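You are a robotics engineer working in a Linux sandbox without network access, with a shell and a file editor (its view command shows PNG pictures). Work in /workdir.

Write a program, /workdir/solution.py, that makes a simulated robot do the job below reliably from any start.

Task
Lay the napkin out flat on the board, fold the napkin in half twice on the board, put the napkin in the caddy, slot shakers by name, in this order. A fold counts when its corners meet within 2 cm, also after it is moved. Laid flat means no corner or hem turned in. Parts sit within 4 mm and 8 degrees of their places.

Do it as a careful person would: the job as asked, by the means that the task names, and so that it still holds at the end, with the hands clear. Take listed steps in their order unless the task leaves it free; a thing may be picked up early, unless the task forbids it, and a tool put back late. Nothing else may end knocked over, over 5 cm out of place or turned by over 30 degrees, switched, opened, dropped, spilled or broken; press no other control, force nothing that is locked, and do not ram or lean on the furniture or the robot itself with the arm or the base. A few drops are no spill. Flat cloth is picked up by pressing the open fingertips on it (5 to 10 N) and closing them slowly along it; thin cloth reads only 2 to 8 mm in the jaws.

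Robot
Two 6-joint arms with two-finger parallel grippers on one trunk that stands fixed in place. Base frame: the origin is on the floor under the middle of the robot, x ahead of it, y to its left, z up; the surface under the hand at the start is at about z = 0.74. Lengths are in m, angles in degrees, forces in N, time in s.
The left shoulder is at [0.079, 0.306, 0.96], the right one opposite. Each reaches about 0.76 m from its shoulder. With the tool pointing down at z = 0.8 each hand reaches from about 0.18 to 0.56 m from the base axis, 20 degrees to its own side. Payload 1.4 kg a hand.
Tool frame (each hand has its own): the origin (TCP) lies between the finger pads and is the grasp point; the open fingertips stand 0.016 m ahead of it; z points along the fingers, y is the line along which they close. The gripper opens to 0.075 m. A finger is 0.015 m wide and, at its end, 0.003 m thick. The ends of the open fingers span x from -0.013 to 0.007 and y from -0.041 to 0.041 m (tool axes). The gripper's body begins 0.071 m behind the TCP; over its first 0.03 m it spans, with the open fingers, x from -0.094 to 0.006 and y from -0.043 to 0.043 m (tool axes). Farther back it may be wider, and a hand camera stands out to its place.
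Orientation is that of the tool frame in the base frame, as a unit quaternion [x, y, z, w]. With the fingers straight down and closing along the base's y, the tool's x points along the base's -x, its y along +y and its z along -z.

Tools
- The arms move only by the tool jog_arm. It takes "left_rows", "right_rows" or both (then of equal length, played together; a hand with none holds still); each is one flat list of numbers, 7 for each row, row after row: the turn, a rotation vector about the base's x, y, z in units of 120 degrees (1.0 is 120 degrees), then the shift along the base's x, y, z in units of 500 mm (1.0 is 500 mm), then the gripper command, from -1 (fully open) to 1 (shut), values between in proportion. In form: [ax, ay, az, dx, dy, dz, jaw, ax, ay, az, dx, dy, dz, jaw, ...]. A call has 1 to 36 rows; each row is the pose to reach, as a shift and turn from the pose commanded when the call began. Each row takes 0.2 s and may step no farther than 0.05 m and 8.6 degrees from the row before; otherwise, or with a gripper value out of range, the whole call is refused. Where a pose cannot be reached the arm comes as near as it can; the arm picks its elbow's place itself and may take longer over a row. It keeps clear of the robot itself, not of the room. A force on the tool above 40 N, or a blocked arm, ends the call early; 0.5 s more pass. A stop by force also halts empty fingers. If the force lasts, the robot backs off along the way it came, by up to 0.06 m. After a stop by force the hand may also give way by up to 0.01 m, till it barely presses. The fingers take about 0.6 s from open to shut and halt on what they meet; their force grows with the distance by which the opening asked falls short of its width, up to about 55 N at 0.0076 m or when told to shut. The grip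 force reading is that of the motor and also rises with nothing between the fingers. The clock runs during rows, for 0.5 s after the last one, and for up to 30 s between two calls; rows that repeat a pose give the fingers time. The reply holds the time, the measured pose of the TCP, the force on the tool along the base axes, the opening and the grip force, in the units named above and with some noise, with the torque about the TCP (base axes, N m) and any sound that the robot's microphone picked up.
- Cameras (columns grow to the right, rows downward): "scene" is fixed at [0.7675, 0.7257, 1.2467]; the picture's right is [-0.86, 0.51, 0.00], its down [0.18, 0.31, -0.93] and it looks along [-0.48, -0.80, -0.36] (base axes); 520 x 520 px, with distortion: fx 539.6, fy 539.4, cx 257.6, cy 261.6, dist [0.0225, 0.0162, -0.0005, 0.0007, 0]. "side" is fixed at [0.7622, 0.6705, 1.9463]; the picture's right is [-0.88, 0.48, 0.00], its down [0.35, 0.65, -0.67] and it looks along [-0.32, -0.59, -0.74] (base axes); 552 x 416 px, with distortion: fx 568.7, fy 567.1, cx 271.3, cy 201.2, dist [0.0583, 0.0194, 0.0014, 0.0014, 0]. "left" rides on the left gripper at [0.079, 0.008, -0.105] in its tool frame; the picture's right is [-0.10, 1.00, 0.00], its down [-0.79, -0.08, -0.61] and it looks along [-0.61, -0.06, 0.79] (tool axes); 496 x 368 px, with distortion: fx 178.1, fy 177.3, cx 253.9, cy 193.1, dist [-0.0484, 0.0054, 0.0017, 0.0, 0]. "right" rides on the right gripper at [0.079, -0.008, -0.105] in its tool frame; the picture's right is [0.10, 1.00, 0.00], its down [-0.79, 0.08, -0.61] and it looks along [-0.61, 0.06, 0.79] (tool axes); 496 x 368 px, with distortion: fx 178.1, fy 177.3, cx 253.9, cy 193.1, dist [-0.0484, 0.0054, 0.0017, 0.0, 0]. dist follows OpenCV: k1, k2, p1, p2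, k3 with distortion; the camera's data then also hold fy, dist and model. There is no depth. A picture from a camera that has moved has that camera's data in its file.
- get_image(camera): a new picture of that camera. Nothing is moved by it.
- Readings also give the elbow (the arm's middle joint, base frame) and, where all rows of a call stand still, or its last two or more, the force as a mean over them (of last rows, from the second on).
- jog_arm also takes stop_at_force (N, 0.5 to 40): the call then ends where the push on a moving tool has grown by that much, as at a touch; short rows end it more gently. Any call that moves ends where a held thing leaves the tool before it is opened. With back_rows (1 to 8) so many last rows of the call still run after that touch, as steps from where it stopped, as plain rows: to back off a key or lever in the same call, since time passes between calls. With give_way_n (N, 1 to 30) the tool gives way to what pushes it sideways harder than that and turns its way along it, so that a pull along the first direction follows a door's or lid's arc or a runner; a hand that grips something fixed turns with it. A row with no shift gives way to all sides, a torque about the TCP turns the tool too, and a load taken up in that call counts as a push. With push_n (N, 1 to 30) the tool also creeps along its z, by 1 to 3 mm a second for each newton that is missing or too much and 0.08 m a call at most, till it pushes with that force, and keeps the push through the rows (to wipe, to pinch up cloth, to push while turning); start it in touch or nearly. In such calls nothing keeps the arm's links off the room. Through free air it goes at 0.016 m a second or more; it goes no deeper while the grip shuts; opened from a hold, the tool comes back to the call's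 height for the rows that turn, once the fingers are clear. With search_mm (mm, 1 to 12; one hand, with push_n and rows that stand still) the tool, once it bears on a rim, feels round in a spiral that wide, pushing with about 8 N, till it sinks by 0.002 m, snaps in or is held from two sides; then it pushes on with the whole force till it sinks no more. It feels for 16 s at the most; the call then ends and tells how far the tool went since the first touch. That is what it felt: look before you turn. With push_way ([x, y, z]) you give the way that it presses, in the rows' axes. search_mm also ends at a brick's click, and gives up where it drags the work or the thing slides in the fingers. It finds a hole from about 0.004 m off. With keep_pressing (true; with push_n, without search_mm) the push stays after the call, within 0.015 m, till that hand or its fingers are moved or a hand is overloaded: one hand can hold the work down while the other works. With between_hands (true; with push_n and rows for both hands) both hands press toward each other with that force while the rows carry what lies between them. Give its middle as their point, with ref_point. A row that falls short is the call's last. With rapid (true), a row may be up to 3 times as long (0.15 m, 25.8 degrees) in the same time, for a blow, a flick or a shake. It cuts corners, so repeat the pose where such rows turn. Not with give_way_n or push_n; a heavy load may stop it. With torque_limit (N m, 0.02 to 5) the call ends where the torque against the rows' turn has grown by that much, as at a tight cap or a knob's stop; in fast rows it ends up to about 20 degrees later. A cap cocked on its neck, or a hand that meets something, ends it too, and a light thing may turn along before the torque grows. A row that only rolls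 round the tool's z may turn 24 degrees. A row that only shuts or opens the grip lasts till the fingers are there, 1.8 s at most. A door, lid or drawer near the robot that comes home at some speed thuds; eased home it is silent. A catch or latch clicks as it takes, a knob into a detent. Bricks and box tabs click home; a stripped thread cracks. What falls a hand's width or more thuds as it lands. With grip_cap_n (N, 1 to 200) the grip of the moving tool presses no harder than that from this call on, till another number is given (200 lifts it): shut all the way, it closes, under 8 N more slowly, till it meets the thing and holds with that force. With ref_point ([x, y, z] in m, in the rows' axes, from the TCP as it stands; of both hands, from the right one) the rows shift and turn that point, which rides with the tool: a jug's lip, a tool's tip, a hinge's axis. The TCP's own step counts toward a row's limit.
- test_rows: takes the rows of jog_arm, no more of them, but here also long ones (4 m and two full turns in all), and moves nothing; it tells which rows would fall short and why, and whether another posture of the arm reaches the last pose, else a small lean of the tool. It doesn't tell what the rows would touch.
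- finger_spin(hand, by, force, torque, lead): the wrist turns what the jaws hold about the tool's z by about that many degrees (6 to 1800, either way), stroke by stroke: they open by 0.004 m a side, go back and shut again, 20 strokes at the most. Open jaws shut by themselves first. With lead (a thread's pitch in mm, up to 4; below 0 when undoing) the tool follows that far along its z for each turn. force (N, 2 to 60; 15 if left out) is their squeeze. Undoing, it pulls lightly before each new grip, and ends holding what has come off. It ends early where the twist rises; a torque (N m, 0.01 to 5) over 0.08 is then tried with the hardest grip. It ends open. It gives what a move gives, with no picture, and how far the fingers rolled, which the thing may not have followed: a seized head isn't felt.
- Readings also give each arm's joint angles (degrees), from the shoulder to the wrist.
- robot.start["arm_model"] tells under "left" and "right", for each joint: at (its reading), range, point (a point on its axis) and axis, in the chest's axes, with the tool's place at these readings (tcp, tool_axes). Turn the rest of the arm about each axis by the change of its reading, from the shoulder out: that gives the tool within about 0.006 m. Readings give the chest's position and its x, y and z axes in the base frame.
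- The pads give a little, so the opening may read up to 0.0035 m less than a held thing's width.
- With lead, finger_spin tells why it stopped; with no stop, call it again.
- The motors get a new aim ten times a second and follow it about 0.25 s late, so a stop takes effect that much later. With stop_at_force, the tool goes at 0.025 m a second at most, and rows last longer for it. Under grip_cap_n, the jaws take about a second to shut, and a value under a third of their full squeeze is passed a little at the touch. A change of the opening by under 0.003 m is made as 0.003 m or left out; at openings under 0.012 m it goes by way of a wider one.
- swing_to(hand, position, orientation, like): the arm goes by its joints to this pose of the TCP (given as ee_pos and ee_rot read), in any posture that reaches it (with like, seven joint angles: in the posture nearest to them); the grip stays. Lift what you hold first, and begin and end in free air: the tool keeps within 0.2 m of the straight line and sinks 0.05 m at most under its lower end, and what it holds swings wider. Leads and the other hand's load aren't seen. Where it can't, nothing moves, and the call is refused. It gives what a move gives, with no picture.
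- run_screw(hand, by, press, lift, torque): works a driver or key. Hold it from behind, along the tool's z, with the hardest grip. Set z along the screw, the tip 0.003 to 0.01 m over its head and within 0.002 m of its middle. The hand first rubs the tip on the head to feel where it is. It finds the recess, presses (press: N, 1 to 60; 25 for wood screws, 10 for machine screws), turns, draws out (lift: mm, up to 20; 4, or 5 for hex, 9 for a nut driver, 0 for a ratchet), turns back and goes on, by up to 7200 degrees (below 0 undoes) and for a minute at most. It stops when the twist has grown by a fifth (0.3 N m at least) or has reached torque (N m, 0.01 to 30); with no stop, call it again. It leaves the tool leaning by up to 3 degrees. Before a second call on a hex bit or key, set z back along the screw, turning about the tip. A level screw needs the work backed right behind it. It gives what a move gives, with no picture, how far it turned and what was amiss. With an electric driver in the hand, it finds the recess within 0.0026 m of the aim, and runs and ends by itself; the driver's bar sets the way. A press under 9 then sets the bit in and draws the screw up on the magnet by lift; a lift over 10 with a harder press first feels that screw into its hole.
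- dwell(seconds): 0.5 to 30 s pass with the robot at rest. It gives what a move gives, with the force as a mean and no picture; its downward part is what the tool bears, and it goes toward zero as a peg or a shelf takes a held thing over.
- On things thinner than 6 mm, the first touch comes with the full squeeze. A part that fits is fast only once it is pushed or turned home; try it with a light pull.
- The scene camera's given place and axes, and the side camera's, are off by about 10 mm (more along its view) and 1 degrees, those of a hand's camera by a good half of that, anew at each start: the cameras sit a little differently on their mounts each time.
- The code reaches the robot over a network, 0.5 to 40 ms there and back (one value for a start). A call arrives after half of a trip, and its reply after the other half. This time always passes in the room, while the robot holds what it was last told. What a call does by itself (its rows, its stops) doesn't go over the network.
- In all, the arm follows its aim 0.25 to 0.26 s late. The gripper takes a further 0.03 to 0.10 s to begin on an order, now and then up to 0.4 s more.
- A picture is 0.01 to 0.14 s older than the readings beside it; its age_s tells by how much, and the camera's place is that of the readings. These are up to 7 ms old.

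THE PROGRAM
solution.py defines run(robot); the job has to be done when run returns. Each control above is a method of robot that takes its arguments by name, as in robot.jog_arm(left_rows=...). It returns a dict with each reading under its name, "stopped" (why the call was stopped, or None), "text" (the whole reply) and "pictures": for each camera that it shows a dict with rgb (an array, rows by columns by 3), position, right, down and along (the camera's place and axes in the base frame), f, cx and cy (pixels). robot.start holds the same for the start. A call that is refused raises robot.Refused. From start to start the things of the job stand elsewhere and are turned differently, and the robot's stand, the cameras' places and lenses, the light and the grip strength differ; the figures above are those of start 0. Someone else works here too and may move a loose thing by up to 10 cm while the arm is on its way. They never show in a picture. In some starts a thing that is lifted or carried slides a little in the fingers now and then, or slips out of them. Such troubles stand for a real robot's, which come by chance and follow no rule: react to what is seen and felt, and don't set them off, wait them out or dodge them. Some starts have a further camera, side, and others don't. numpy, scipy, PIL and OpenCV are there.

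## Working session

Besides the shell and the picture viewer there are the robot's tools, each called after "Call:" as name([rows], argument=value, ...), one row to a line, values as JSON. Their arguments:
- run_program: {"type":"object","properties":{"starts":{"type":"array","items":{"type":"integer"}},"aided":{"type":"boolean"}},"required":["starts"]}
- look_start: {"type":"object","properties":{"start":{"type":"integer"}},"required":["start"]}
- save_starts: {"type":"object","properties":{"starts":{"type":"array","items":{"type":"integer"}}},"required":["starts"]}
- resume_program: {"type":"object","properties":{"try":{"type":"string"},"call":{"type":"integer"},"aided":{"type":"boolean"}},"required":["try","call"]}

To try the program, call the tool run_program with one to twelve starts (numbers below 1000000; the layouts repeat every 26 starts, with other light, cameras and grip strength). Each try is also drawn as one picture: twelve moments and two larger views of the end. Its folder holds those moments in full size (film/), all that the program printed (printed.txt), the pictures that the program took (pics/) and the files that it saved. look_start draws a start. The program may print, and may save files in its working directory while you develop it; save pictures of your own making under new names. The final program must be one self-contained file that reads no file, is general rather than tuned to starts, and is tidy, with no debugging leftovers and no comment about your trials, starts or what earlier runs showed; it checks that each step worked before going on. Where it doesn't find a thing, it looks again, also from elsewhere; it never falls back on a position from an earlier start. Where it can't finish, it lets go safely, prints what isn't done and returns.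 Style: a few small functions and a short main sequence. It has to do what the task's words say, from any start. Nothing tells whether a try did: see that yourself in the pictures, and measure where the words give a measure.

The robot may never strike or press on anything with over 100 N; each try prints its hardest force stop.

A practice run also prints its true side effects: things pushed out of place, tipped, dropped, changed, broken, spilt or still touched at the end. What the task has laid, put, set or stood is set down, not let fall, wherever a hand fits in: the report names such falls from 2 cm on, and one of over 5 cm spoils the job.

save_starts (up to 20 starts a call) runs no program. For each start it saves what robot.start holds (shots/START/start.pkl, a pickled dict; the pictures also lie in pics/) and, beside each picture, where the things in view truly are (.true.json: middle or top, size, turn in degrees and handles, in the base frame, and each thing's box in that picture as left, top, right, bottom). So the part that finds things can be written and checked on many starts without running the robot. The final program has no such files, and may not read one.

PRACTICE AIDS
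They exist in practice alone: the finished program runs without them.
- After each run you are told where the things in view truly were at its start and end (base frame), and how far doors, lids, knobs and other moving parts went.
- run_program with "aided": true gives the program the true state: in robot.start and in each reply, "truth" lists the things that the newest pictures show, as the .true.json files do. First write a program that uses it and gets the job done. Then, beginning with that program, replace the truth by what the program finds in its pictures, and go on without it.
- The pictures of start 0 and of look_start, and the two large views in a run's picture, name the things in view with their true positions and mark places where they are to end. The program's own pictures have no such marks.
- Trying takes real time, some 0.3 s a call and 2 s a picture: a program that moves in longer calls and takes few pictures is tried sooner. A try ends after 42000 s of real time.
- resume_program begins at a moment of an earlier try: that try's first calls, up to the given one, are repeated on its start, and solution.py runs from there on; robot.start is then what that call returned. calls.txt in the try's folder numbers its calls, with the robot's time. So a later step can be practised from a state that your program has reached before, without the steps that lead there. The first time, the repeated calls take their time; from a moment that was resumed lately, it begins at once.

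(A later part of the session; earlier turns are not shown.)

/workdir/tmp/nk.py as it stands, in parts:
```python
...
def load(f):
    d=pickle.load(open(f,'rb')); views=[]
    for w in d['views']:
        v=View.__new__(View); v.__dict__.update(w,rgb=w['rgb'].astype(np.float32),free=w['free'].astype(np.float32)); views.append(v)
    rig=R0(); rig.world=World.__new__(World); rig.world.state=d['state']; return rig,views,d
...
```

```bash
cd /workdir && ls exp; ls runs | sed 's/_start.*//' | uniq -c | tail -32 | tr '\n' ' '; echo; cat exp/p13.py; cat tmp/rep.py; cat tmp/tab2.py
```

```text
base.py
cloth.py
common.py
e1.py
e10.py
e11.py
e12.py
e13.py
e14.py
e15.py
e16.py
e17.py
e18.py
e19.py
e2.py
e20.py
e21.py
e3.py
e4.py
e5.py
e6.py
e7.py
e8.py
e9.py
f1.py
f2.py
f3.py
f4.py
f5.py
f6.py
f7.py
g1.py
g2.py
g3.py
g4.py
g5.py
h1.py
p1.py
p10.py
p11.py
p12.py
p13.py
p14.py
p15.py
p16.py
p2.py
p3.py
p4.py
p5.py
p6.py
p7.py
p8.py
p9.py
q1.py
q2.py
wrap.py
      1 078       1 079       1 080       1 081       1 082       1 083       1 084       1 085       1 086       1 087       1 088       1 089       1 090       1 091       4 092       6 093       9 094      12 095      12 096      12 097      12 098       1 099       1 100       1 101      12 102      12 103       6 104      12 105      12 106      12 107      12 108      12 109 
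VERTEX = TIP + [0.014, 0, -0.003]
def fold_again(rig, strip, V):
    """s = 1: the right end goes onto the left one."""
    s = page_side(rig)
    near_hand = "left" if s > 0 else "right"; far_hand = other(near_hand)
    C = strip.corners
    A0, E0, A1, E1 = (C[2], C[3], C[1], C[0]) if s > 0 else (C[1], C[0], C[2], C[3])
    along = unit(A1 - A0 + E1 - E0); ahead = s * np.cross(along, UP)
    pa = pleat(A0, unit(along + ahead), 45 * s, *V.get("A", (0.012, 0.045)))
    kind = V.get("E", ("push", 0.032))
    if kind[0] == "pleat": pe = pleat(E0, unit(along - ahead), -45 * s, *kind[1:])
    elif kind[0] == "push": pe = hem_pinch(E0, unit(ahead - along), kind[1], 45 * s, 0.002)
    else:
        q = strip.outline[np.linalg.norm(strip.outline - (E0 + kind[2] * unit(A0 - E0)), axis=1).argmin()]
        pe = hem_pinch(q, -along, kind[1], 0, 0.002)
    pinches = {near_hand: pa, far_hand: pe}
    held = lambda p: at_height(p.middle + p.drift * p.bite, BOARD_Z)
    def lean(point, heading, angle, toward):
        return leaned(tool_pose(point, heading), np.cross(direction(s * toward), UP) * np.radians(angle))
    if not pick_up(rig, {near_hand: pa}, 0.01): return let_go(rig, {near_hand: pa})
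    probe("heldA")
    a, e = held(pa), held(pe)
    rig.go({near_hand: lean(a + 0.01 * UP, pa.heading, 30, -25)}, 0.1)
    if not pick_up(rig, {far_hand: pe}, 0.012): return let_go(rig, pinches)
    probe("heldE"); snap2("heldE", far_hand)
    yaw, beta, toward = V.get("end", (0, 40, -60))
    def turned(t):
        return lean(np.zeros(3), pa.heading + s * yaw * t, 30 + (beta - 30) * t, -25 + (toward + 25) * t), tool_pose(np.zeros(3), pe.heading + s * t * {"pleat": 90, "push": -45, "hem": 0}[kind[0]])
    def move(steps, speed=0.1):
        return rig.go({hand: [shifted(turned(t)[k], P[k] + z * UP) for P, z, t in steps] for k, hand in enumerate((near_hand, far_hand))}, speed)
    drag = 0.14
    start = np.array([a, e]); fold = start + (((A1 - drag * along - start) @ along - NAPKIN_SIDE / 2))[:, None] * along
    h = V.get("h", 0.15); log("flip", s, "drag", round(drag, 2))
    mix = lambda P, Q, u: P + u * (Q - P)
    move([(mix(start, fold, 0.15), 0.07, 0), (mix(start, fold, 0.5), 0.12, 0.2), (fold, h, 0.5), (fold + 0.02 * along, h - 0.003, 0.6)]); probe("top2")
    seen = napkin_on_board(rig, [rig.look(hand) for hand in HANDS])
    A1, E1 = seen.farthest(unit(along - ahead)), seen.farthest(unit(along + ahead)); log("lower", ((np.array([A1, E1]) - board_top(rig)[:3, 3])[:, :2] * 1000).round().tolist())
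    vertex = turned(1)[0][:3, :3] @ (VERTEX - TIP) * [1, 1, 0]
    end = np.array([A1 + 0.003 * (ahead - along) - vertex, E1 - 0.018 * ahead - 0.008 * along])
    zr = V.get("z", 0.013)
    move([(mix(fold, end, u), z, t) for u, z, t in ((0.45, h - 0.022, 0.85), (0.72, 0.095, 1), (0.92, 0.05, 1), (0.98, 0.035, 1))], 0.08); probe("low")
    rig.go({far_hand: shifted(turned(1)[1], end[1] + 0.014 * UP)}, 0.05); probe("downE"); snap2("downE", far_hand)
    rig.grip({far_hand: 0.04}, rows=4); rig.busy.discard(far_hand)
    rig.travel({}); rig.look(near_hand); probe("freeE")
    T = rig.eased(near_hand, shifted(turned(1)[0], end[0] + zr * UP))
    rig.go({near_hand: T}, 0.05); rig.settle({near_hand: T}); probe("downA"); snap2("downA", near_hand); log("lean", round(np.degrees(np.arccos(-T[2, 2]))), "vertex", (apply(np.linalg.inv(rig.tool(near_hand)), truth("napkin", "own_corners")[[0, 3] if s > 0 else [1, 2]]) * 1000).round().tolist())
    rig.grip({near_hand: 0.025}, rows=3); probe("opened")
    rig.go({near_hand: shifted(T, -0.05 * T[:3, 2])}, 0.08); rig.busy.clear()
HEM = ("hem", 0.026, 0.018)
VARIANTS = {2082: dict(E=HEM), 2108: dict(end=(35, 35, -60)), 2134: dict(end=(-45, 40, -80)), 2160: dict(end=(0, 55, -55), E=HEM), 2186: dict(z=0.032), 2212: dict(end=(35, 35, -60), z=0.032), 2238: dict(end=(-90, 25, -45), E=("pleat", 0.016, 0.052)),
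            2264: dict(end=(0, 25, -30), E=("hem", 0.022, 0.015)), 1963: dict(), 1931: dict(end=(35, 35, -60), E=HEM), 1962: dict(end=(-45, 40, -80), z=0.028), 1960: dict(end=(0, 55, -55), z=0.025)}
def experiment(robot):
    V = VARIANTS[START]; PAR.update(V.get("p", {})); log("V", V); CAP[0] = 220
    rig = Rig(robot); survey(rig); RIG[:] = [rig]
    n = lay_flat(rig); log("FLAT"); CAP[0] = 350
    while not fold_by_corners(rig, push_away(rig, n)): n = lay_flat(rig)
    TAG[0] = "strip"; n = see_napkin(rig); result(rig, "strip"); log("wished", ((strip_place(rig) - board_top(rig)[:3, 3]) * 1000).round())
    TAG[0] = "fold2"; fold_again(rig, n, V); TAG[0] = "square"; n = see_napkin(rig); result(rig, "square")
import sys,glob,cv2,numpy as np,re
# usage: rep.py run 'logregex' 'pat,pat' width rows_per_start(last n pictures) [starts]
run,rx,pats,w=sys.argv[1],sys.argv[2],sys.argv[3],int(sys.argv[4]); per=int(sys.argv[5]) if len(sys.argv)>5 else 1
ds=sorted((d for r in run.split(',') for d in glob.glob('/workdir/runs/%s_*'%r)),key=lambda d:(d.split('/')[-1][:3],int(d.split('start')[-1])))
if len(sys.argv)>6: ds=[d for d in ds if d.split('start')[-1] in sys.argv[6].split(',')]
rows=[]
for d in ds:
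    s=d.split('start')[-1]
    if rx:
        for l in open(d+'/log.txt'):
            if re.search(rx,l): print(s,re.sub(r', ',',',l.rstrip().split('] ',1)[-1])[:210])
    ims=[]
    for p in pats.split(',') if pats else []:
        fs=sorted(glob.glob(d+'/s[0-9]*_'+p+'.png')); im=cv2.imread(fs[-1]) if fs else np.zeros((w,w,3),np.uint8)
        im=cv2.resize(im,(w,w),interpolation=cv2.INTER_AREA); cv2.putText(im,s+' '+p,(3,12),0,0.42,(0,255,255),1); ims.append(im)
    if ims: rows.append(np.hstack(ims))
if rows:
    while len(rows)%per: rows.append(rows[0]*0)
    cv2.imwrite('/workdir/tmp/m.png',np.vstack([np.hstack(rows[i:i+per]) for i in range(0,len(rows),per)]))
import sys,glob,re,numpy as np,ast
run=sys.argv[1]; rx=sys.argv[2]
for d in sorted(glob.glob('/workdir/runs/%s_*'%run),key=lambda d:int(d.split('start')[-1])):
    L=open(d+'/log.txt').read().split('\n'); s=d.split('start')[-1]
    V=[l.split(' V ')[1] for l in L if ' V ' in l]
    print(s,re.sub(r"[' ]","",V[0]) if V else '','gaps',' '.join('/'.join(re.findall(r'\], (0\.\d+)\)',l)) for l in L if '] pick' in l),'closed',[float(l.split()[-1]) for l in L if '] closed' in l]); out=[]
    for l in L:
        m=re.search(r'[=#](%s) (\[\[.*?\]\])'%rx,l)
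        if m:
            t=m.group(1); C=np.array(ast.literal_eval(m.group(2))); f=lambda v:'(%s)'%','.join(map(str,v))
            if np.linalg.norm(C[0]-C[1])>170 and np.linalg.norm(C[3]-C[2])>170: out.append('%s R%s L%s'%(t,f(C[3]-C[0]),f(C[2]-C[1])))
            else: o=C[1]*[1,1,0]; out.append('%s 2%s 0%s 3%s z%d S%d'%(t,f(C[2]-o),f(C[0]-o),f(C[3]-o),C[1][2],max(np.linalg.norm(a-b) for a in C for b in C)))
    print('    '+' | '.join(out))
```

```bash
cd /workdir && for r in 102 103 104 105 106 107 108; do echo == $r; grep -h " V " runs/${r}_*/log.txt | head -2 | cut -c1-120; done; python3 tmp/tab2.py 105 'strip|low|square'; python3 tmp/tab2.py 106 'strip|low|downA|square'
```

```text
== 102
[0 0s] V {'f': 0.5}
[0 0s] V {'f': 0.42}
== 103
[0 0s] V {'order': 'abcde', 'f': 0.38}
[0 0s] V {'order': 'bcdef', 'f': 0.38, 'pre': 0.042, 'p': {'first': 'left'}}
== 104
== 105
[0 0s] V {}
[0 0s] V {'p': {'right_pinch': ('push', 0.025), 'right': (-0.014, 0.0, 0), 'left': (-0.002, 0.0, 0)}, 'drag': 0.06}
== 106
[0 0s] V {'end': (35, 35, -60), 'E': ('hem', 0.026, 0.018)}
[0 0s] V {'end': (0, 55, -55), 'z': 0.025}
== 107
[0 0s] V {'carry': 'open', 'yaw': 20}
[0 0s] V {'carry': 'open'}
== 108
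[0 0s] V ['g']
[0 0s] V ['g', 'steps']
1900 {} gaps 0.0017/0.002 0.0026 0.0 closed []
    strip R(4,3,1) L(-8,-12,4) | square R(5,-5,3) L(-10,-15,3)
1905 {p:{right_pinch:(push,0.025),right:(-0.014,0.0,0),left:(-0.002,0.0,0)},drag:0.06} gaps 0.0016/0.0016 0.0027 0.0 closed []
    strip R(0,14,1) L(6,-15,4) | square R(-2,16,0) L(3,2,-7)
1908 {drag:0.08,p:{right_pinch:(push,0.025),right:(-0.014,0.0,0),left:(-0.002,0.0,0)}} gaps  closed []
    
1911 {drag:0.12} gaps 0.0016/0.0016 0.0022 0.0 closed []
    strip R(7,9,1) L(-5,-8,0) | square R(5,10,1) L(-9,4,1)
1926 {p:{right_pinch:(push,0.025),right:(-0.014,0.0,0),left:(-0.002,0.0,0)}} gaps 0.002/0.002 0.0021 0.0017 closed []
    strip R(3,18,1) L(-2,0,4) | square 2(-15,-4,1) 0(-6,-4,4) 3(-3,-3,7) z1 S15
1934 {drag:0.08,E:(hem,0.03,0.015)} gaps 0.0015/0.0022 0.0019 0.0422 closed []
    strip R(5,8,1) L(-3,-6,0) | square R(-6,20,0) L(9,4,9)
1937 {p:{right_pinch:(push,0.025),right:(-0.014,0.0,0),left:(-0.002,0.0,0)},drag:0.12,yaw:0} gaps 0.0/0.0019 0.0019/0.0019 0.0021 0.0517 closed []
    strip R(2,18,1) L(10,6,0) | square R(0,21,0) L(8,12,14)
1952 {yaw:0,drag:0.1} gaps 0.0017/0.0019 0.0025 0.0 closed []
    strip R(3,4,1) L(-8,-10,5) | square R(2,7,4) L(-9,-11,5)
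1978 {p:{right_pinch:(push,0.025),right:(-0.014,0.0,0),left:(-0.002,0.0,0)},drag:0.1,eyaw:90} gaps  closed []
    
2004 {drag:0.1,A:(pleat,0.018,0.056)} gaps 0.0017/0.002 0.0027 0.0479 closed []
    strip R(-3,0,10) L(-4,-13,0) | square R(4,1,17) L(-6,-15,0)
2030 {p:{right_pinch:(push,0.025),right:(-0.014,0.0,0),left:(-0.002,0.0,0)},drag:0.1,yaw:-45,E:(pleat,0.022,0.06)} gaps 0.0016/0.002 0.0025 0.0 closed []
    strip R(1,14,6) L(-3,-12,23) | square R(-2,7,12) L(-20,-10,13)
2056 {drag:0.1,eyaw:0} gaps  closed []
    
1931 {end:(35,35,-60),E:(hem,0.026,0.018)} gaps 0.0017/0.002 0.0017 0.0027 closed []
    strip R(-4,10,0) L(-4,-8,2) | low 2(-135,-90,52) 0(-143,-98,1) 3(-146,-88,1) z6 S173 | downA 2(-139,-84,22) 0(-142,-87,1) 3(-145,-77,1) z6 S166 | square 2(-163,-115,26) 0(-143,-86,1) 3(-146,-76,1) z5 S200
1960 {end:(0,55,-55),z:0.025} gaps  closed []
    
1962 {end:(-45,40,-80),z:0.028} gaps 0.0016/0.0018 0.0016 0.0023 closed []
    strip R(2,2,1) L(-9,-13,0) | low 2(-161,-87,86) 0(-212,-116,1) 3(-211,-112,2) z1 S241 | downA 2(-224,-104,21) 0(-205,-75,1) 3(-204,-71,2) z24 S246 | square 2(-220,-106,19) 0(-206,-76,1) 3(-205,-72,2) z21 S244
1963 {} gaps 0.0018/0.0014 0.0022 0.0022 closed []
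    strip R(3,4,2) L(-9,-18,6) | low 2(-2,3,57) 0(-22,-40,1) 3(-23,-32,2) z58 S73 | downA 2(-3,5,11) 0(-22,-11,1) 3(-24,-5,1) z12 S26 | square 2(-15,-3,21) 0(-18,-4,1) 3(-20,1,2) z4 S22
2082 {E:(hem,0.026,0.018)} gaps 0.0019/0.0019 0.003 0.0385 closed []
    strip R(8,2,13) L(-9,-8,0) | square R(18,-1,19) L(-11,-20,0)
2108 {end:(35,35,-60)} gaps 0.0017/0.0021 0.0021 0.0021 closed []
    strip R(2,5,1) L(2,-7,1) | low 2(-9,-10,1) 0(3,18,43) 3(4,26,44) z1 S57 | downA 2(-10,-11,1) 0(-1,22,16) 3(0,30,17) z1 S45 | square 2(-10,-10,1) 0(-9,29,26) 3(-19,67,15) z1 S78
2134 {end:(-45,40,-80)} gaps 0.0016/0.0022 0.0023 0.0023 closed []
    strip R(-4,7,5) L(-2,-11,0) | low 2(-20,-26,1) 0(28,4,54) 3(22,1,49) z1 S77 | downA 2(-19,-25,1) 0(-2,3,27) 3(-8,0,23) z1 S41 | square 2(-18,-24,1) 0(-7,-2,26) 3(-4,10,33) z1 S48
2160 {end:(0,55,-55),E:(hem,0.026,0.018)} gaps 0.0017/0.0021 0.0027 0.0384 closed []
    strip R(-7,3,3) L(-1,-6,2) | square R(4,-1,-3) L(-18,-37,1)
2186 {z:0.032} gaps 0.0017/0.0022 0.0022 0.0022 closed []
    strip R(-2,2,7) L(-1,-11,0) | low 2(-2,-11,1) 0(22,-3,42) 3(21,9,52) z1 S59 | downA 2(-2,-11,1) 0(20,5,35) 3(19,16,45) z1 S55 | square 2(-2,-11,1) 0(33,-19,13) 3(29,-10,25) z1 S39
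2212 {end:(35,35,-60),z:0.032} gaps 0.0016/0.0016 0.002 0.0023 closed []
    strip R(4,8,1) L(-2,-9,0) | low 2(-3,-10,1) 0(11,21,43) 3(13,33,40) z1 S60 | downA 2(-4,-11,1) 0(4,26,35) 3(7,38,31) z1 S58 | square 2(-4,-11,1) 0(-9,74,32) 3(-14,84,16) z1 S96
2238 {end:(-90,25,-45),E:(pleat,0.016,0.052)} gaps 0.0017/0.0017 0.0017 0.0519 closed []
    strip R(2,1,10) L(-15,-14,0) | square R(115,148,177) L(-14,-30,18)
2264 {end:(0,25,-30),E:(hem,0.022,0.015)} gaps 0.0017/0.002 0.002 0.034 closed []
    strip R(-7,-1,10) L(-4,-11,0) | square R(-2,0,7) L(-14,-27,0)
```

```bash
cd /workdir && python3 tmp/rep.py 106 '' 'pheldE,ptop2,plow,pdownA,square' 330 1 1963,2108,2134,2186,2212
```

```text
(no output)
```

View /workdir/tmp/m.png

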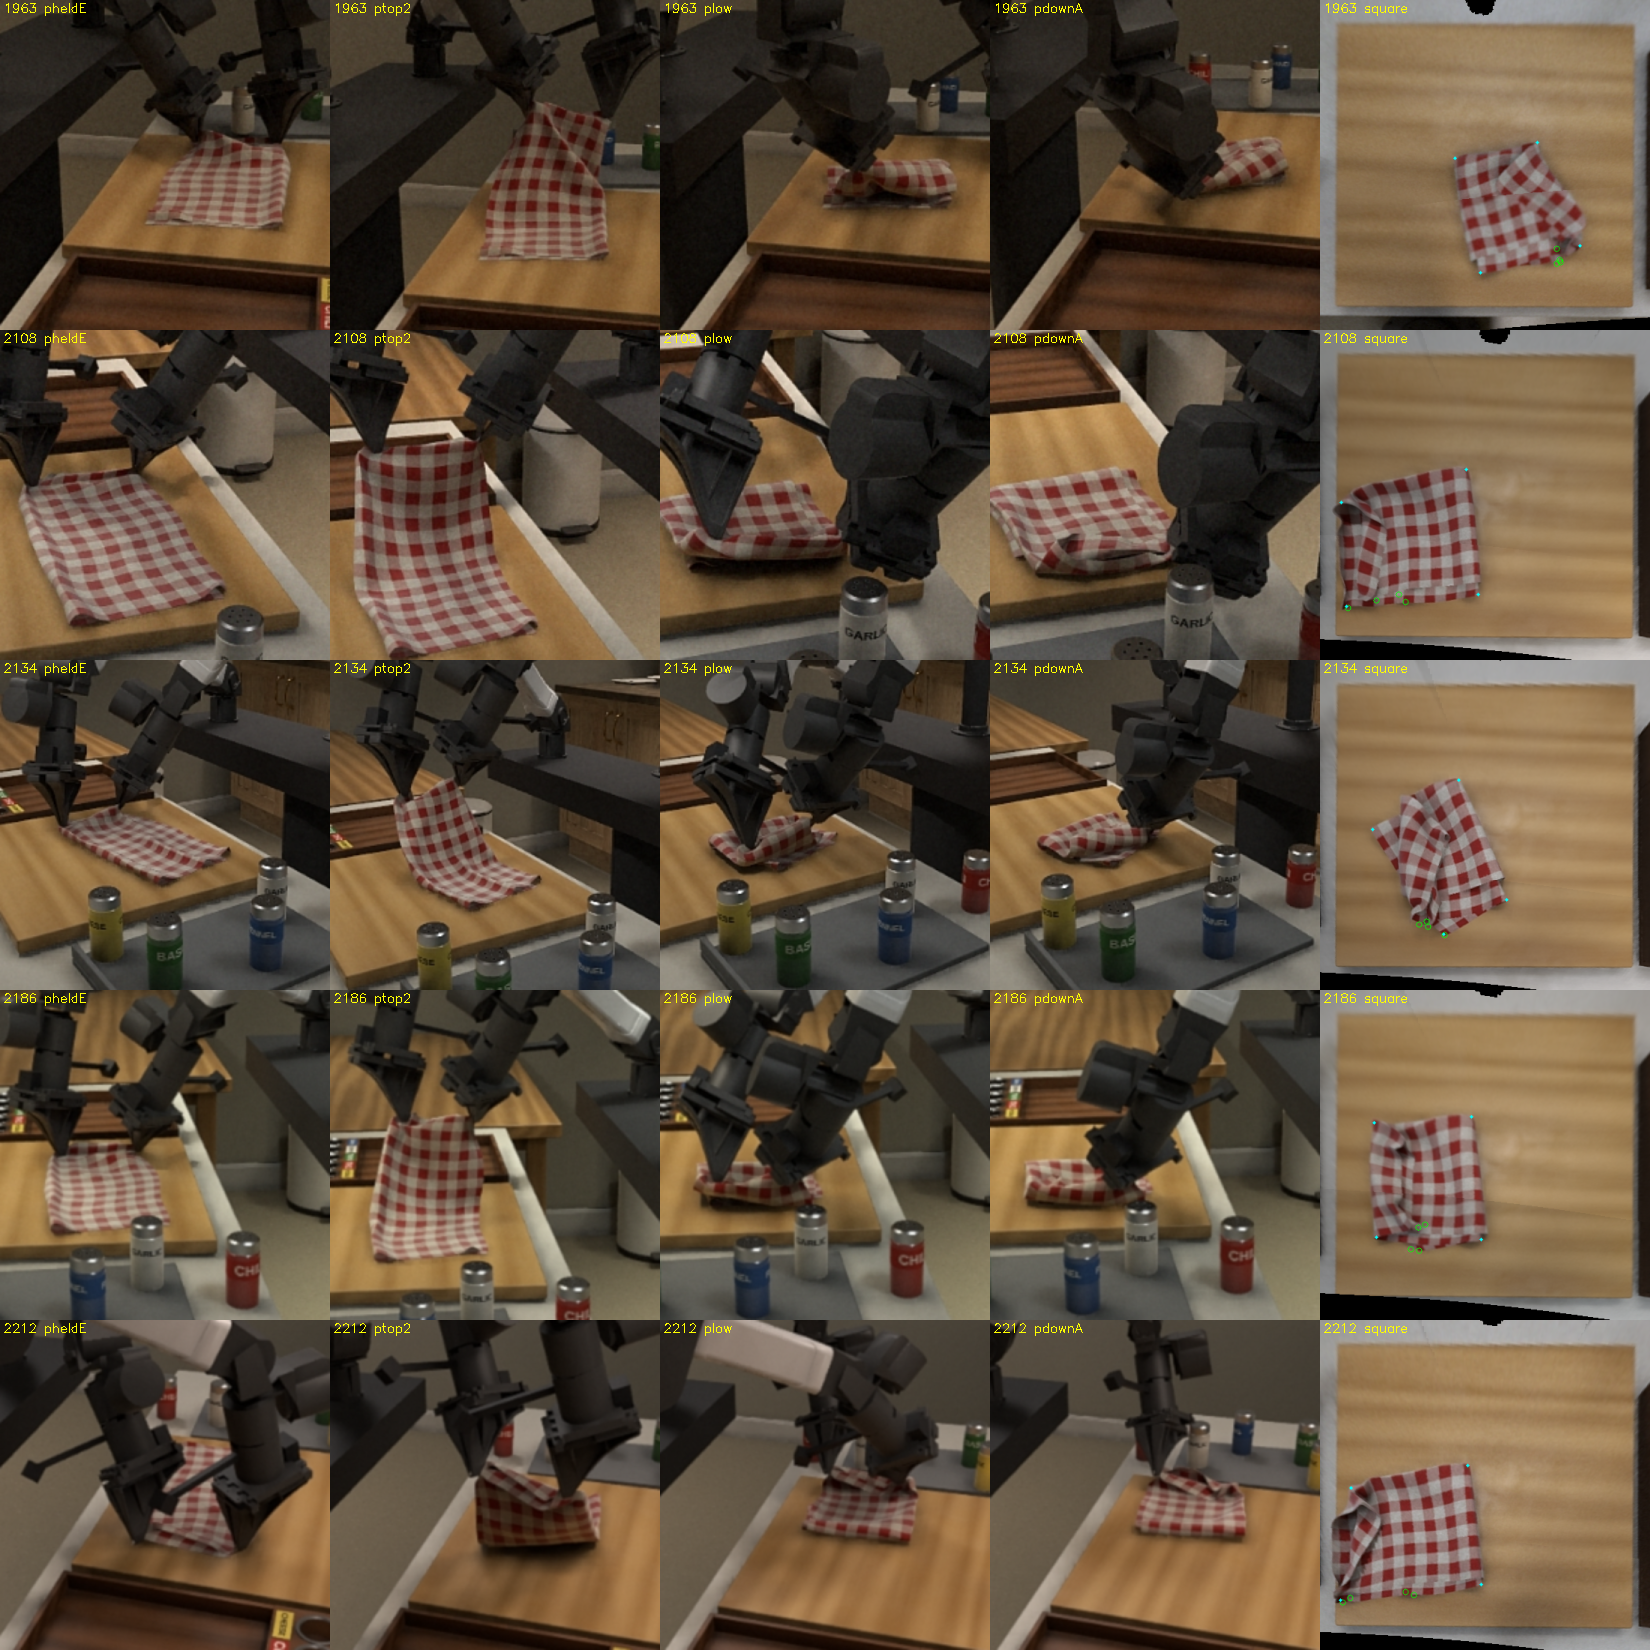

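```bash
cd /workdir && for d in runs/08[2-9]* runs/09[01]* runs/099* runs/100* runs/101*; do echo $d $(stat -c %y $d/log.txt | cut -c12-19) $(grep -h clock $d/log.txt | head -1) $(head -1 $d/log.txt | cut -c1-30) $(tail -1 $d/log.txt | cut -c1-14) $(ls -lt --time-style=full-iso $d | tail -1 | awk '{print $7}' | cut -c1-8) $(ls -lt --time-style=full-iso $d | sed -n 2p | awk '{print $7}' | cut -c1-8); done; cat exp/p10.py | tail -30; tail -5 runs/101*/calls.txt
```

```text
runs/082_start14 16:54:14 [0 0s] variant run="076" [40 322s] #squ 00:00:00 16:54:41
runs/083_start14 17:09:39 [0 0s] variant run="082",how=" [16 337s] #aft 00:00:00 17:10:11
runs/084_start14 17:12:54 [0 0s] variant run="082",how=" [17 338s] #aft 00:00:00 17:13:22
runs/085_start14 17:22:40 [0 0s] variant run="082",k=1,t [40 325s] #aft 00:00:00 17:23:02
runs/086_start11 17:27:34 [0 0s] variant run="065",k=-1, [39 199s] #aft 00:00:00 17:27:54
runs/087_start11 17:40:34 [0 0s] variant run="065",k=-1, [101 263s] d 0 00:00:00 17:40:53
runs/088_start11 17:53:35 [0 0s] variant run="065",k=-1, [101 258s] d 0 00:00:00 17:53:59
runs/089_start11 17:58:33 [0 0s] variant run="065",k=-1, [34 192s] #aft 00:00:00 17:58:50
runs/090_start11 18:03:50 [0 0s] variant run="065",k=-1, [34 197s] #aft 00:00:00 18:04:09
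runs/091_start14 18:10:59 [0 0s] variant run="082",k=1,p [36 326s] #aft 00:00:00 18:11:25
runs/099_start1042 00:03:44 [0 0s] clock 23:59:14 [0 0s] clock 23:59:14 [29 158s] cloc 00:00:00 00:03:57
runs/100_start1042 00:08:39 [0 0s] clock 00:04:16 [0 0s] clock 00:04:16 [30 159s] cloc 00:00:00 00:08:55
runs/101_start1042 00:13:13 [0 0s] clock 00:09:13 [0 0s] clock 00:09:13 [29 158s] cloc 00:00:00 00:13:29
    steps = [(0, L), (0.07, L - 0.045), (L + 0.005, 0.025), (L + 0.02, h + 0.002), (L + extra, h)]
    rig.go({hand: [P(land + s * way + z * UP) for s, z in steps]}, V.get("speed", 0.12)); probe("down2"); snap2("down2", hand)
    rig.grip({hand: 0.02}, rows=3)
    rig.go({hand: [shifted(rig.tool(hand), s * way + z * UP) for s, z in ((0.012, 0.008), (0.04, 0.018), (0.045, 0.05))]}, 0.08)
def flip(rig, strip, V):
    d, h = V.get("d", 0.028), V.get("h", 0.01); C = strip.corners
    along = unit(C[1] - C[2] + C[0] - C[3]); inward = np.cross(along, UP)
    start = strip.outline[np.linalg.norm(strip.outline - (C[2] + V.get("f", 0.42) * (C[3] - C[2])), axis=1).argmin()]
    pinch = hem_pinch(start, -along, d, 0, V.get("slope", 0.004)); a = at_height(pinch.first, BOARD_Z)
    end = strip.outline[np.linalg.norm(strip.outline - (C[1] + ((start - C[2]) @ inward) * inward), axis=1).argmin()]
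    b = end - (d + V.get("short", 0.0)) * along
    hand = min(HANDS, key=lambda hand: max(rig.distance(hand, p) for p in (a, b))); log("flip", hand, ((np.array([start, end]) - board_top(rig)[:3, 3]) * 1000).round())
    def shot(tag): snap2(tag, hand); probe(tag)
    if pick_up(rig, {hand: pinch}):
        shot("held2")
        def P(t):
            mid, L = (a + b) / 2, (b - a) / 2
            return tool_pose(mid - L * np.cos(t) + (h + V.get("k", 0.9) * np.linalg.norm(L) * np.sin(t)) * UP, pinch.heading)
        rig.go({hand: [P(t) for t in np.radians([20, 45, 70, 90])]}, 0.12); probe("top2")
        rig.go({hand: [P(t) for t in np.radians([105, 120, 140, 165, 180])]}, 0.1); rig.settle({hand: rig.eased(hand, P(np.pi))}, 0.002)
        shot("down2")
    rig.jog({hand: pinch.rows(np.r_[0, np.linspace(0.013, 0.04, 4), 0.04])}); rig.rise([hand], CLEAR_Z, 0.1)
VARIANTS = [dict(f=0.5), dict(f=0.42), dict(f=0.375), dict(f=0.5, force=10, step=0.003), dict(f=0.42, force=10, step=0.003), dict(f=0.45, twice=0.03), dict(f=0.45, force=5), dict(f=0.45, twice=0.02, speed=0.06),
            dict(flip=1, f=0.5, d=0.026), dict(flip=1, f=0.4, d=0.026), dict(flip=1, f=0.5, d=0.03, k=0.8), dict(flip=1, f=0.375, d=0.023, k=0.8)]
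def experiment(robot):
    V = VARIANTS[(START // 26 - 1) % len(VARIANTS)]; log("V", V); CAP[0] = 170
    rig = Rig(robot); survey(rig); RIG[:] = [rig]
    n = lay_flat(rig); log("FLAT"); CAP[0] = 280
    n = push_away(rig, n); fold1(rig, n, V); TAG[0] = "strip"; n = see_napkin(rig); result(rig, "strip")
    TAG[0] = "fold2"; (flip if V.get("flip") else fold_middle)(rig, n, V); TAG[0] = "square"; n = see_napkin(rig); result(rig, "square")
114 156.4 s get_image
115 156.4 s get_image
116 158.3 s jog_arm
117 158.3 s get_image
118 158.3 s get_image
```

```bash
cd /workdir && cat tmp/mock.py tmp/mk16.py; cat start0/pics/000_scene.true.json 2>/dev/null | head -c 3000; ls start0/pics shots/0 shots/0/pics
```

```text
"""Ideal kinematic stand-in for the robot: catches errors and tells leans and misses."""
import glob, pickle, json, sys, os, time
for f in sorted(glob.glob('/workdir/parts/*.py')): exec(open(f).read())
np.set_printoptions(suppress=True, linewidth=200, precision=3)
def log(*a): VERB and print("   ", *a)
VERB = 0
def probe(tag):
    r = RIG[0]; OUT.append("%s[%s]" % (tag, " ".join("%s%d" % (h[0], round(np.degrees(np.arccos(min(1, -r.tool(h)[2, 2]))))) + ("!%d" % (1000 * r.robot.miss[h]) if r.robot.miss[h] > 0.002 else "") for h in HANDS)))
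    r.robot.miss = dict.fromkeys(HANDS, 0)
def snap2(*a): pass
def rocked(*a): pass
class Fake:
    def __init__(s, k):
        s.start = pickle.load(open(f'/workdir/shots/{k}/start.pkl', 'rb')); s.r = dict(s.start); s.miss = dict.fromkeys(HANDS, 0); s.t = 0
        s.arms = {h: Arm(s.start["arm_model"][h], s.start["chest position"]) for h in HANDS}
    def jog_arm(s, **kw):
        s.r = dict(s.r, stopped=None, text="")
        for h in HANDS:
            if h + "_rows" in kw:
                rows = np.reshape(kw[h + "_rows"], (-1, 7)); assert len(rows) <= 36; A = pose(s.r[h + "_ee_pos"], Rotation.from_quat(s.r[h + "_ee_rot"]).as_matrix()); n = len(rows)
                for row in rows[::-3][::-1]:
                    T = nudged(A, np.r_[row[3:6] * 0.5, np.radians(row[:3] * 120)]); q, m = s.arms[h].solve(T); s.miss[h] = max(s.miss[h], m)
                if "push_n" in kw: T[2, 3] -= apply(T, TIP)[2] - BOARD_Z
                s.r[h + "_ee_pos"], s.r[h + "_ee_rot"] = T[:3, 3], Rotation.from_matrix(T[:3, :3]).as_quat()
                s.r[h + "_joint angles"] = np.insert(np.degrees(q), 2, 0); s.r[h + "_finger_gap"] = max((1 - row[6]) / 2 * 0.075, 0.003)
        s.t += 0.2 * n + 0.5
        return s.r
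    def test_rows(s, **kw): return dict(text="every row is in reach")
RIG = []; OUT = []
def make(k):
    rig = Rig(Fake(k)); T = {}; RIG[:] = [rig]; OUT[:] = []
    for f in glob.glob(f'/workdir/shots/{k}/pics/*.true.json'):
        for t in json.load(open(f))['things']: T.setdefault(t['name'], t)
    c = np.array(T['caddy'].get('top', T['caddy'].get('centre'))); c[0] += 0.036 * ('top' in T['caddy']); b = T['board'].get('top', T['board'].get('centre'))
    rig.world.reset("board", b); rig.world.reset("caddy", c); rig.look = lambda *a, **k: None; rig.things = T
    return rig
def rect(x0, x1, y0, y1):
    g = Grid(((x0 + x1) / 2, (y0 + y1) / 2), (0.5, 0.5), 0.001)
    return Napkin((g.xy[..., 0] > x0) & (g.xy[..., 0] < x1) & (g.xy[..., 1] > y0) & (g.xy[..., 1] < y1), g, BOARD_Z)
SEEN = [None]
def napkin_on_board(rig, views): return SEEN[0]
exec(open('/workdir/tmp/mock.py').read())
exec(open('/workdir/exp/p16.py').read())
def truth(*a): return np.zeros((4,3))
def truth_now(*a): probe(""); return np.zeros((4,3))
def note(*a): pass
TAG=[0]
_d=lay2
def lay2(rig, grips, sep, place, s, V):
    c=apply(place,[0.055,0,0]); SEEN[0]=rect(c[0]-0.078,c[0]+0.078,c[1]-0.078,c[1]+0.078); return _d(rig, grips, sep, place, s, V)
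for k in map(int, sys.argv[2:]):
    rig = make(k); V = eval("dict(%s)" % sys.argv[1]); B = board_top(rig)[:3, 3]
    p = strip_place(rig)
    strip = rect(p[0], p[0] + 0.15, p[1] - 0.158, p[1] + 0.158)
    SEEN[0]=strip; o=fold_again(rig, strip, V); carry(rig, SEEN[0], o, V); print(k, B[:2], p[:2], "%.0fs" % rig.robot.t, *OUT)
shots/0:
pics
start.pkl

shots/0/pics:
000_left.json
000_left.png
000_left.true.json
000_right.json
000_right.png
000_right.true.json
000_scene.json
000_scene.png
000_scene.true.json
000_side.json
000_side.png
000_side.true.json

start0/pics:
000_left.json
000_left.png
000_right.json
000_right.png
000_scene.json
000_scene.png
000_side.json
000_side.png
```

```bash
cd /workdir && python3 -c "
import json
d=json.load(open('shots/0/pics/000_side.true.json'))
print([k for k in d])
for t in d['things']: print(json.dumps(t)[:600])
for k in d:
    if k!='things': print(k, json.dumps(d[k])[:1500])
"; ls runs/109_start2706 | head -80; cat runs/109_start2706/printed.txt | head
```

```text
['time_s', 'things']
{"name": "napkin", "centre": [0.439, -0.191, 0.775], "corners": [[0.301, -0.18, 0.771], [0.346, -0.326, 0.787], [0.583, -0.25, 0.775], [0.532, -0.058, 0.763]], "top_z": 0.815, "own_corners": [[0.583, -0.25, 0.775], [0.532, -0.058, 0.763], [0.321, -0.192, 0.763], [0.35, -0.325, 0.763]], "lies_open": 0.45, "box": [155, 194, 265, 299]}
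{"name": "board", "top": [0.41, -0.222, 0.762], "size": [0.4, 0.38], "yaw": -89.0}
{"name": "caddy", "top": [0.353, -0.57, 0.746], "size": [0.246, 0.243], "yaw": -90.0}
{"name": "cheese shaker", "centre": [0.553, 0.094, 0.778], "size": [0.036, 0.036, 0.076], "yaw": 83.0, "tilt": 0, "foot_top_z": [0.74, 0.816], "box": [214, 336, 231, 366]}
{"name": "chili shaker", "centre": [0.3, 0.094, 0.788], "size": [0.036, 0.036, 0.076], "yaw": 155.0, "tilt": 0, "foot_top_z": [0.75, 0.826], "box": [311, 287, 329, 316]}
{"name": "basil shaker", "centre": [0.451, 0.136, 0.788], "size": [0.036, 0.036, 0.076], "yaw": 156.0, "tilt": 0, "foot_top_z": [0.75, 0.826], "box": [264, 329, 281, 359]}
{"name": "garlic shaker", "centre": [0.352, 0.026, 0.788], "size": [0.036, 0.036, 0.076], "yaw": -140.0, "tilt": 0, "foot_top_z": [0.75, 0.826], "box": [279, 275, 295, 304]}
{"name": "fennel shaker", "centre": [0.382, 0.163, 0.788], "size": [0.036, 0.036, 0.076], "yaw": 89.0, "tilt": 0, "foot_top_z": [0.75, 0.826], "box": [296, 325, 315, 356]}
{"name": "board", "centre": [0.41, -0.222, 0.751], "size": [0.4, 0.38, 0.022], "yaw": -89.0, "tilt": 0, "foot_top_z": [0.74, 0.762], "box": [134, 165, 321, 327]}
{"name": "caddy", "centre": [0.389, -0.57, 0.755], "size": [0.26, 0.33, 0.03], "yaw": -90.0, "tilt": 0, "foot_top_z": [0.74, 0.77], "box": [114, 115, 246, 203]}
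{"name": "shaker stand", "centre": [0.356, 0.102, 0.753], "size": [0.17, 0.28, 0.026], "yaw": -83.0, "tilt": 0, "foot_top_z": [0.74, 0.766], "box": [231, 271, 369, 385]}
time_s 0.0
calls.pkl
calls.txt
cp017.pkl
cp028.pkl
cp039.pkl
cp050.pkl
cp061.pkl
cp081.pkl
cp084.pkl
cp096.pkl
cp115.pkl
cp180.pkl
cp183.pkl
cp194.pkl
cp214.pkl
film
film.png
k017_start.pkl
k028_draw_corner.pkl
k039_draw_corner.pkl
k050_draw_corner.pkl
k061_draw_corner.pkl
k081_fold_by_cor.pkl
k084_fold_by_cor.pkl
k096_strip.pkl
k115_fold2.pkl
k180_fold2.pkl
k183_fold2.pkl
k194_square.pkl
k214_caddy.pkl
log.txt
pics
printed.txt
s017_start.png
s028_draw_corner.png
s039_draw_corner.png
s050_draw_corner.png
s061_draw_corner.png
s081_fold_by_cor.png
s084_fold_by_cor.png
s089_pplaced.png
s096_strip.png
s112_pheldA.png
s115_fold2.png
s131_pheldE.png
s133_ptop2.png
s139_lAhigh.png
s145_lEhigh.png
s171_lbase.png
s177_lbase.png
s180_fold2.png
s183_fold2.png
s187_pplaced2.png
s194_square.png
s209_pheldC.png
s214_caddy.png
solution.py
```

```bash
cd /workdir && python3 tmp/rep.py 109 '' 'pheldA,pheldE,ptop2,lbase,pplaced2,square' 280 1 2654,2706,2118,2144,2009,2171
```

```text
(no output)
```

View /workdir/tmp/m.png

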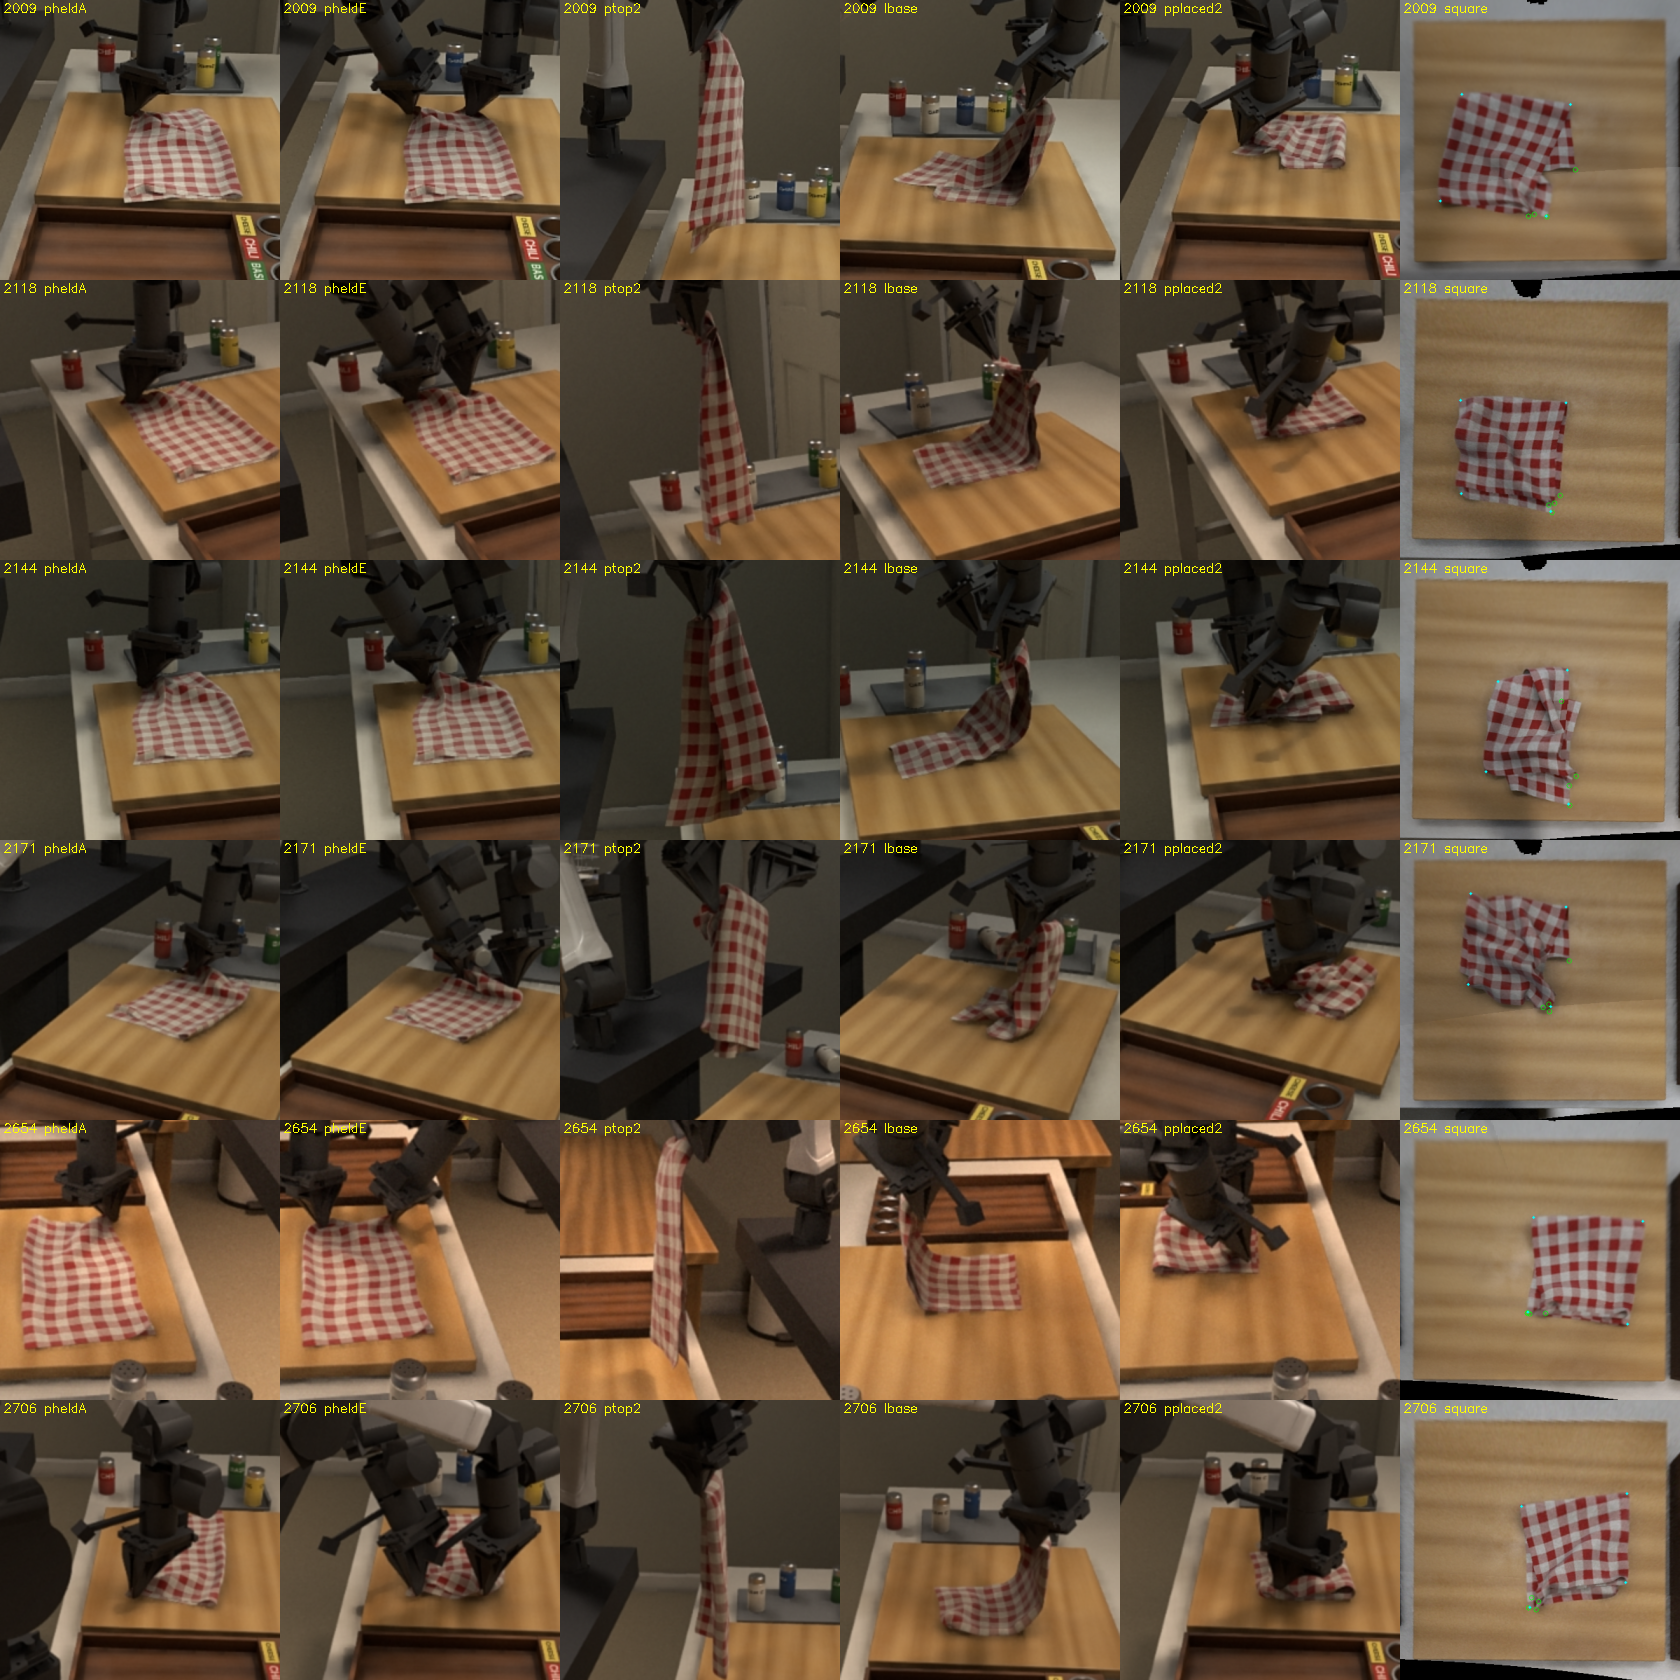

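```bash
cd /workdir && for s in 2602 2628 2654 2680 2706 2732; do echo == $s; grep -A6 "carry closed" runs/109_start$s/log.txt | cut -c1-200 | grep -v checkpoint; done; python3 tmp/rep.py 109 '' 'pheldC,pcarried,caddy' 280 2 2602,2628,2654,2680,2706,2732
```

```text
== 2602
[199 257s] carry closed right -48 42
[212 275s] rock [[21, 17, 17, 0], [7, 6, 10, 9]]
[212 275s] pick True [('r', 't16', [8, -2], 0.0027)]
[213 275s] #heldC [[-126, 37, 1], [-135, 21, 1], [-104, 43, 5], [-139, 21, 7]] tips [[-241, 430, 213], [-4, -95, 6]] [0.0, 0.0027]
[215 281s] #hung [[-175, -266, 53], [-136, -265, 54], [-131, -236, 55], [-200, -267, 63]] tips [[-241, 430, 213], [-167, -255, 249]] [0.0, 0.0024]
[217 286s] #carried [[-136, -315, -15], [-100, -295, -15], [-74, -278, -9], [-146, -328, -9]] tips [[-241, 430, 213], [8, -424, 4]] [0.0, 0.0024]
== 2628
[195 266s] carry closed right -39 51
[205 282s] rock [[17, 15, 2], [6, 7, 6]]
[205 282s] pick False [('r', 't30', [19, 4], 0.0)]
[206 282s] #heldC [[-89, -33, 3], [-95, -59, 1], [-80, -19, 5], [-78, -36, 18]] tips [[-241, 428, 210], [85, -123, 6]] [0.0, 0.0]
[212 288s] =caddy [[-105, -11, 3], [-115, -35, 1], [-96, 3, 5], [-95, -14, 18]] pairs [[10, 24, 2], [-1, 17, -13]] spread 42 open 0.26 top 32
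== 2654
[197 273s] carry closed right -51 39
[213 294s] rock [[21, 26, 10, 16, -10, -10, 2], [6, 9, 8, 9, 8, 7, 10]]
[213 294s] pick False [('r', 't22', [14, 1], 0.0)]
[214 294s] #heldC [[-85, 3, 2], [-83, 8, 2], [-82, 8, 1], [-79, -21, 18]] tips [[-238, 432, 212], [53, -135, 6]] [0.0, 0.0]
[220 300s] =caddy [[-94, 17, 2], [-92, 21, 2], [-91, 21, 1], [-89, -8, 18]] pairs [[-5, 25, -16], [-1, 0, 1]] spread 33 open 0.25 top 23
== 2680
[199 276s] carry closed right -47 43
[212 294s] rock [[24, 15, 8, 5], [8, 8, 7, 9]]
[212 294s] pick True [('r', 't22', [13, 1], 0.0022)]
[213 294s] #heldC [[-102, 8, 3], [-104, 19, 2], [-71, 28, 1], [-92, -3, 8]] tips [[-237, 430, 211], [42, -103, 5]] [0.0, 0.0022]
[215 300s] #hung [[-192, -279, 51], [-168, -259, 27], [-126, -251, 35], [-187, -274, 65]] tips [[-237, 430, 211], [-176, -257, 242]] [0.0, 0.002]
[217 305s] #carried [[-139, -332, -11], [-126, -286, -13], [-84, -279, -15], [-121, -329, -9]] tips [[-237, 430, 211], [8, -430, 2]] [0.0, 0.0022]
== 2706
[195 268s] carry closed right -43 47
[208 287s] rock [[18, 19, 11, -9, -8, 6, 1], [7, 8, 8, 6, 8, 8, 10]]
[208 287s] pick False [('r', 't24', [18, 5], 0.0)]
[209 287s] #heldC [[-106, -6, 7], [-104, 6, 1], [-88, 4, 1], [-89, -8, 14]] tips [[-237, 428, 210], [66, -109, 6]] [0.0, 0.0]
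[215 294s] =caddy [[-117, 14, 7], [-114, 25, 1], [-98, 21, 1], [-101, 9, 14]] pairs [[-3, -11, 6], [3, 12, -13]] spread 23 open 0.26 top 27
== 2732
[198 278s] carry closed right -50 40
[214 299s] rock [[19, 27, 22, 9, -12, -15, 1], [8, 9, 10, 9, 6, 10, 9]]
[214 299s] pick False [('r', 't22', [16, 5], 0.0)]
[215 299s] #heldC [[-93, 9, 10], [-96, 24, 4], [-80, 24, 1], [-81, -2, 7]] tips [[-238, 431, 210], [54, -115, 6]] [0.0, 0.0]
[221 305s] =caddy [[-99, 23, 10], [-101, 38, 4], [-85, 36, 1], [-88, 10, 8]] pairs [[-11, 13, 2], [-16, 2, 3]] spread 31 open 0.27 top 20
```

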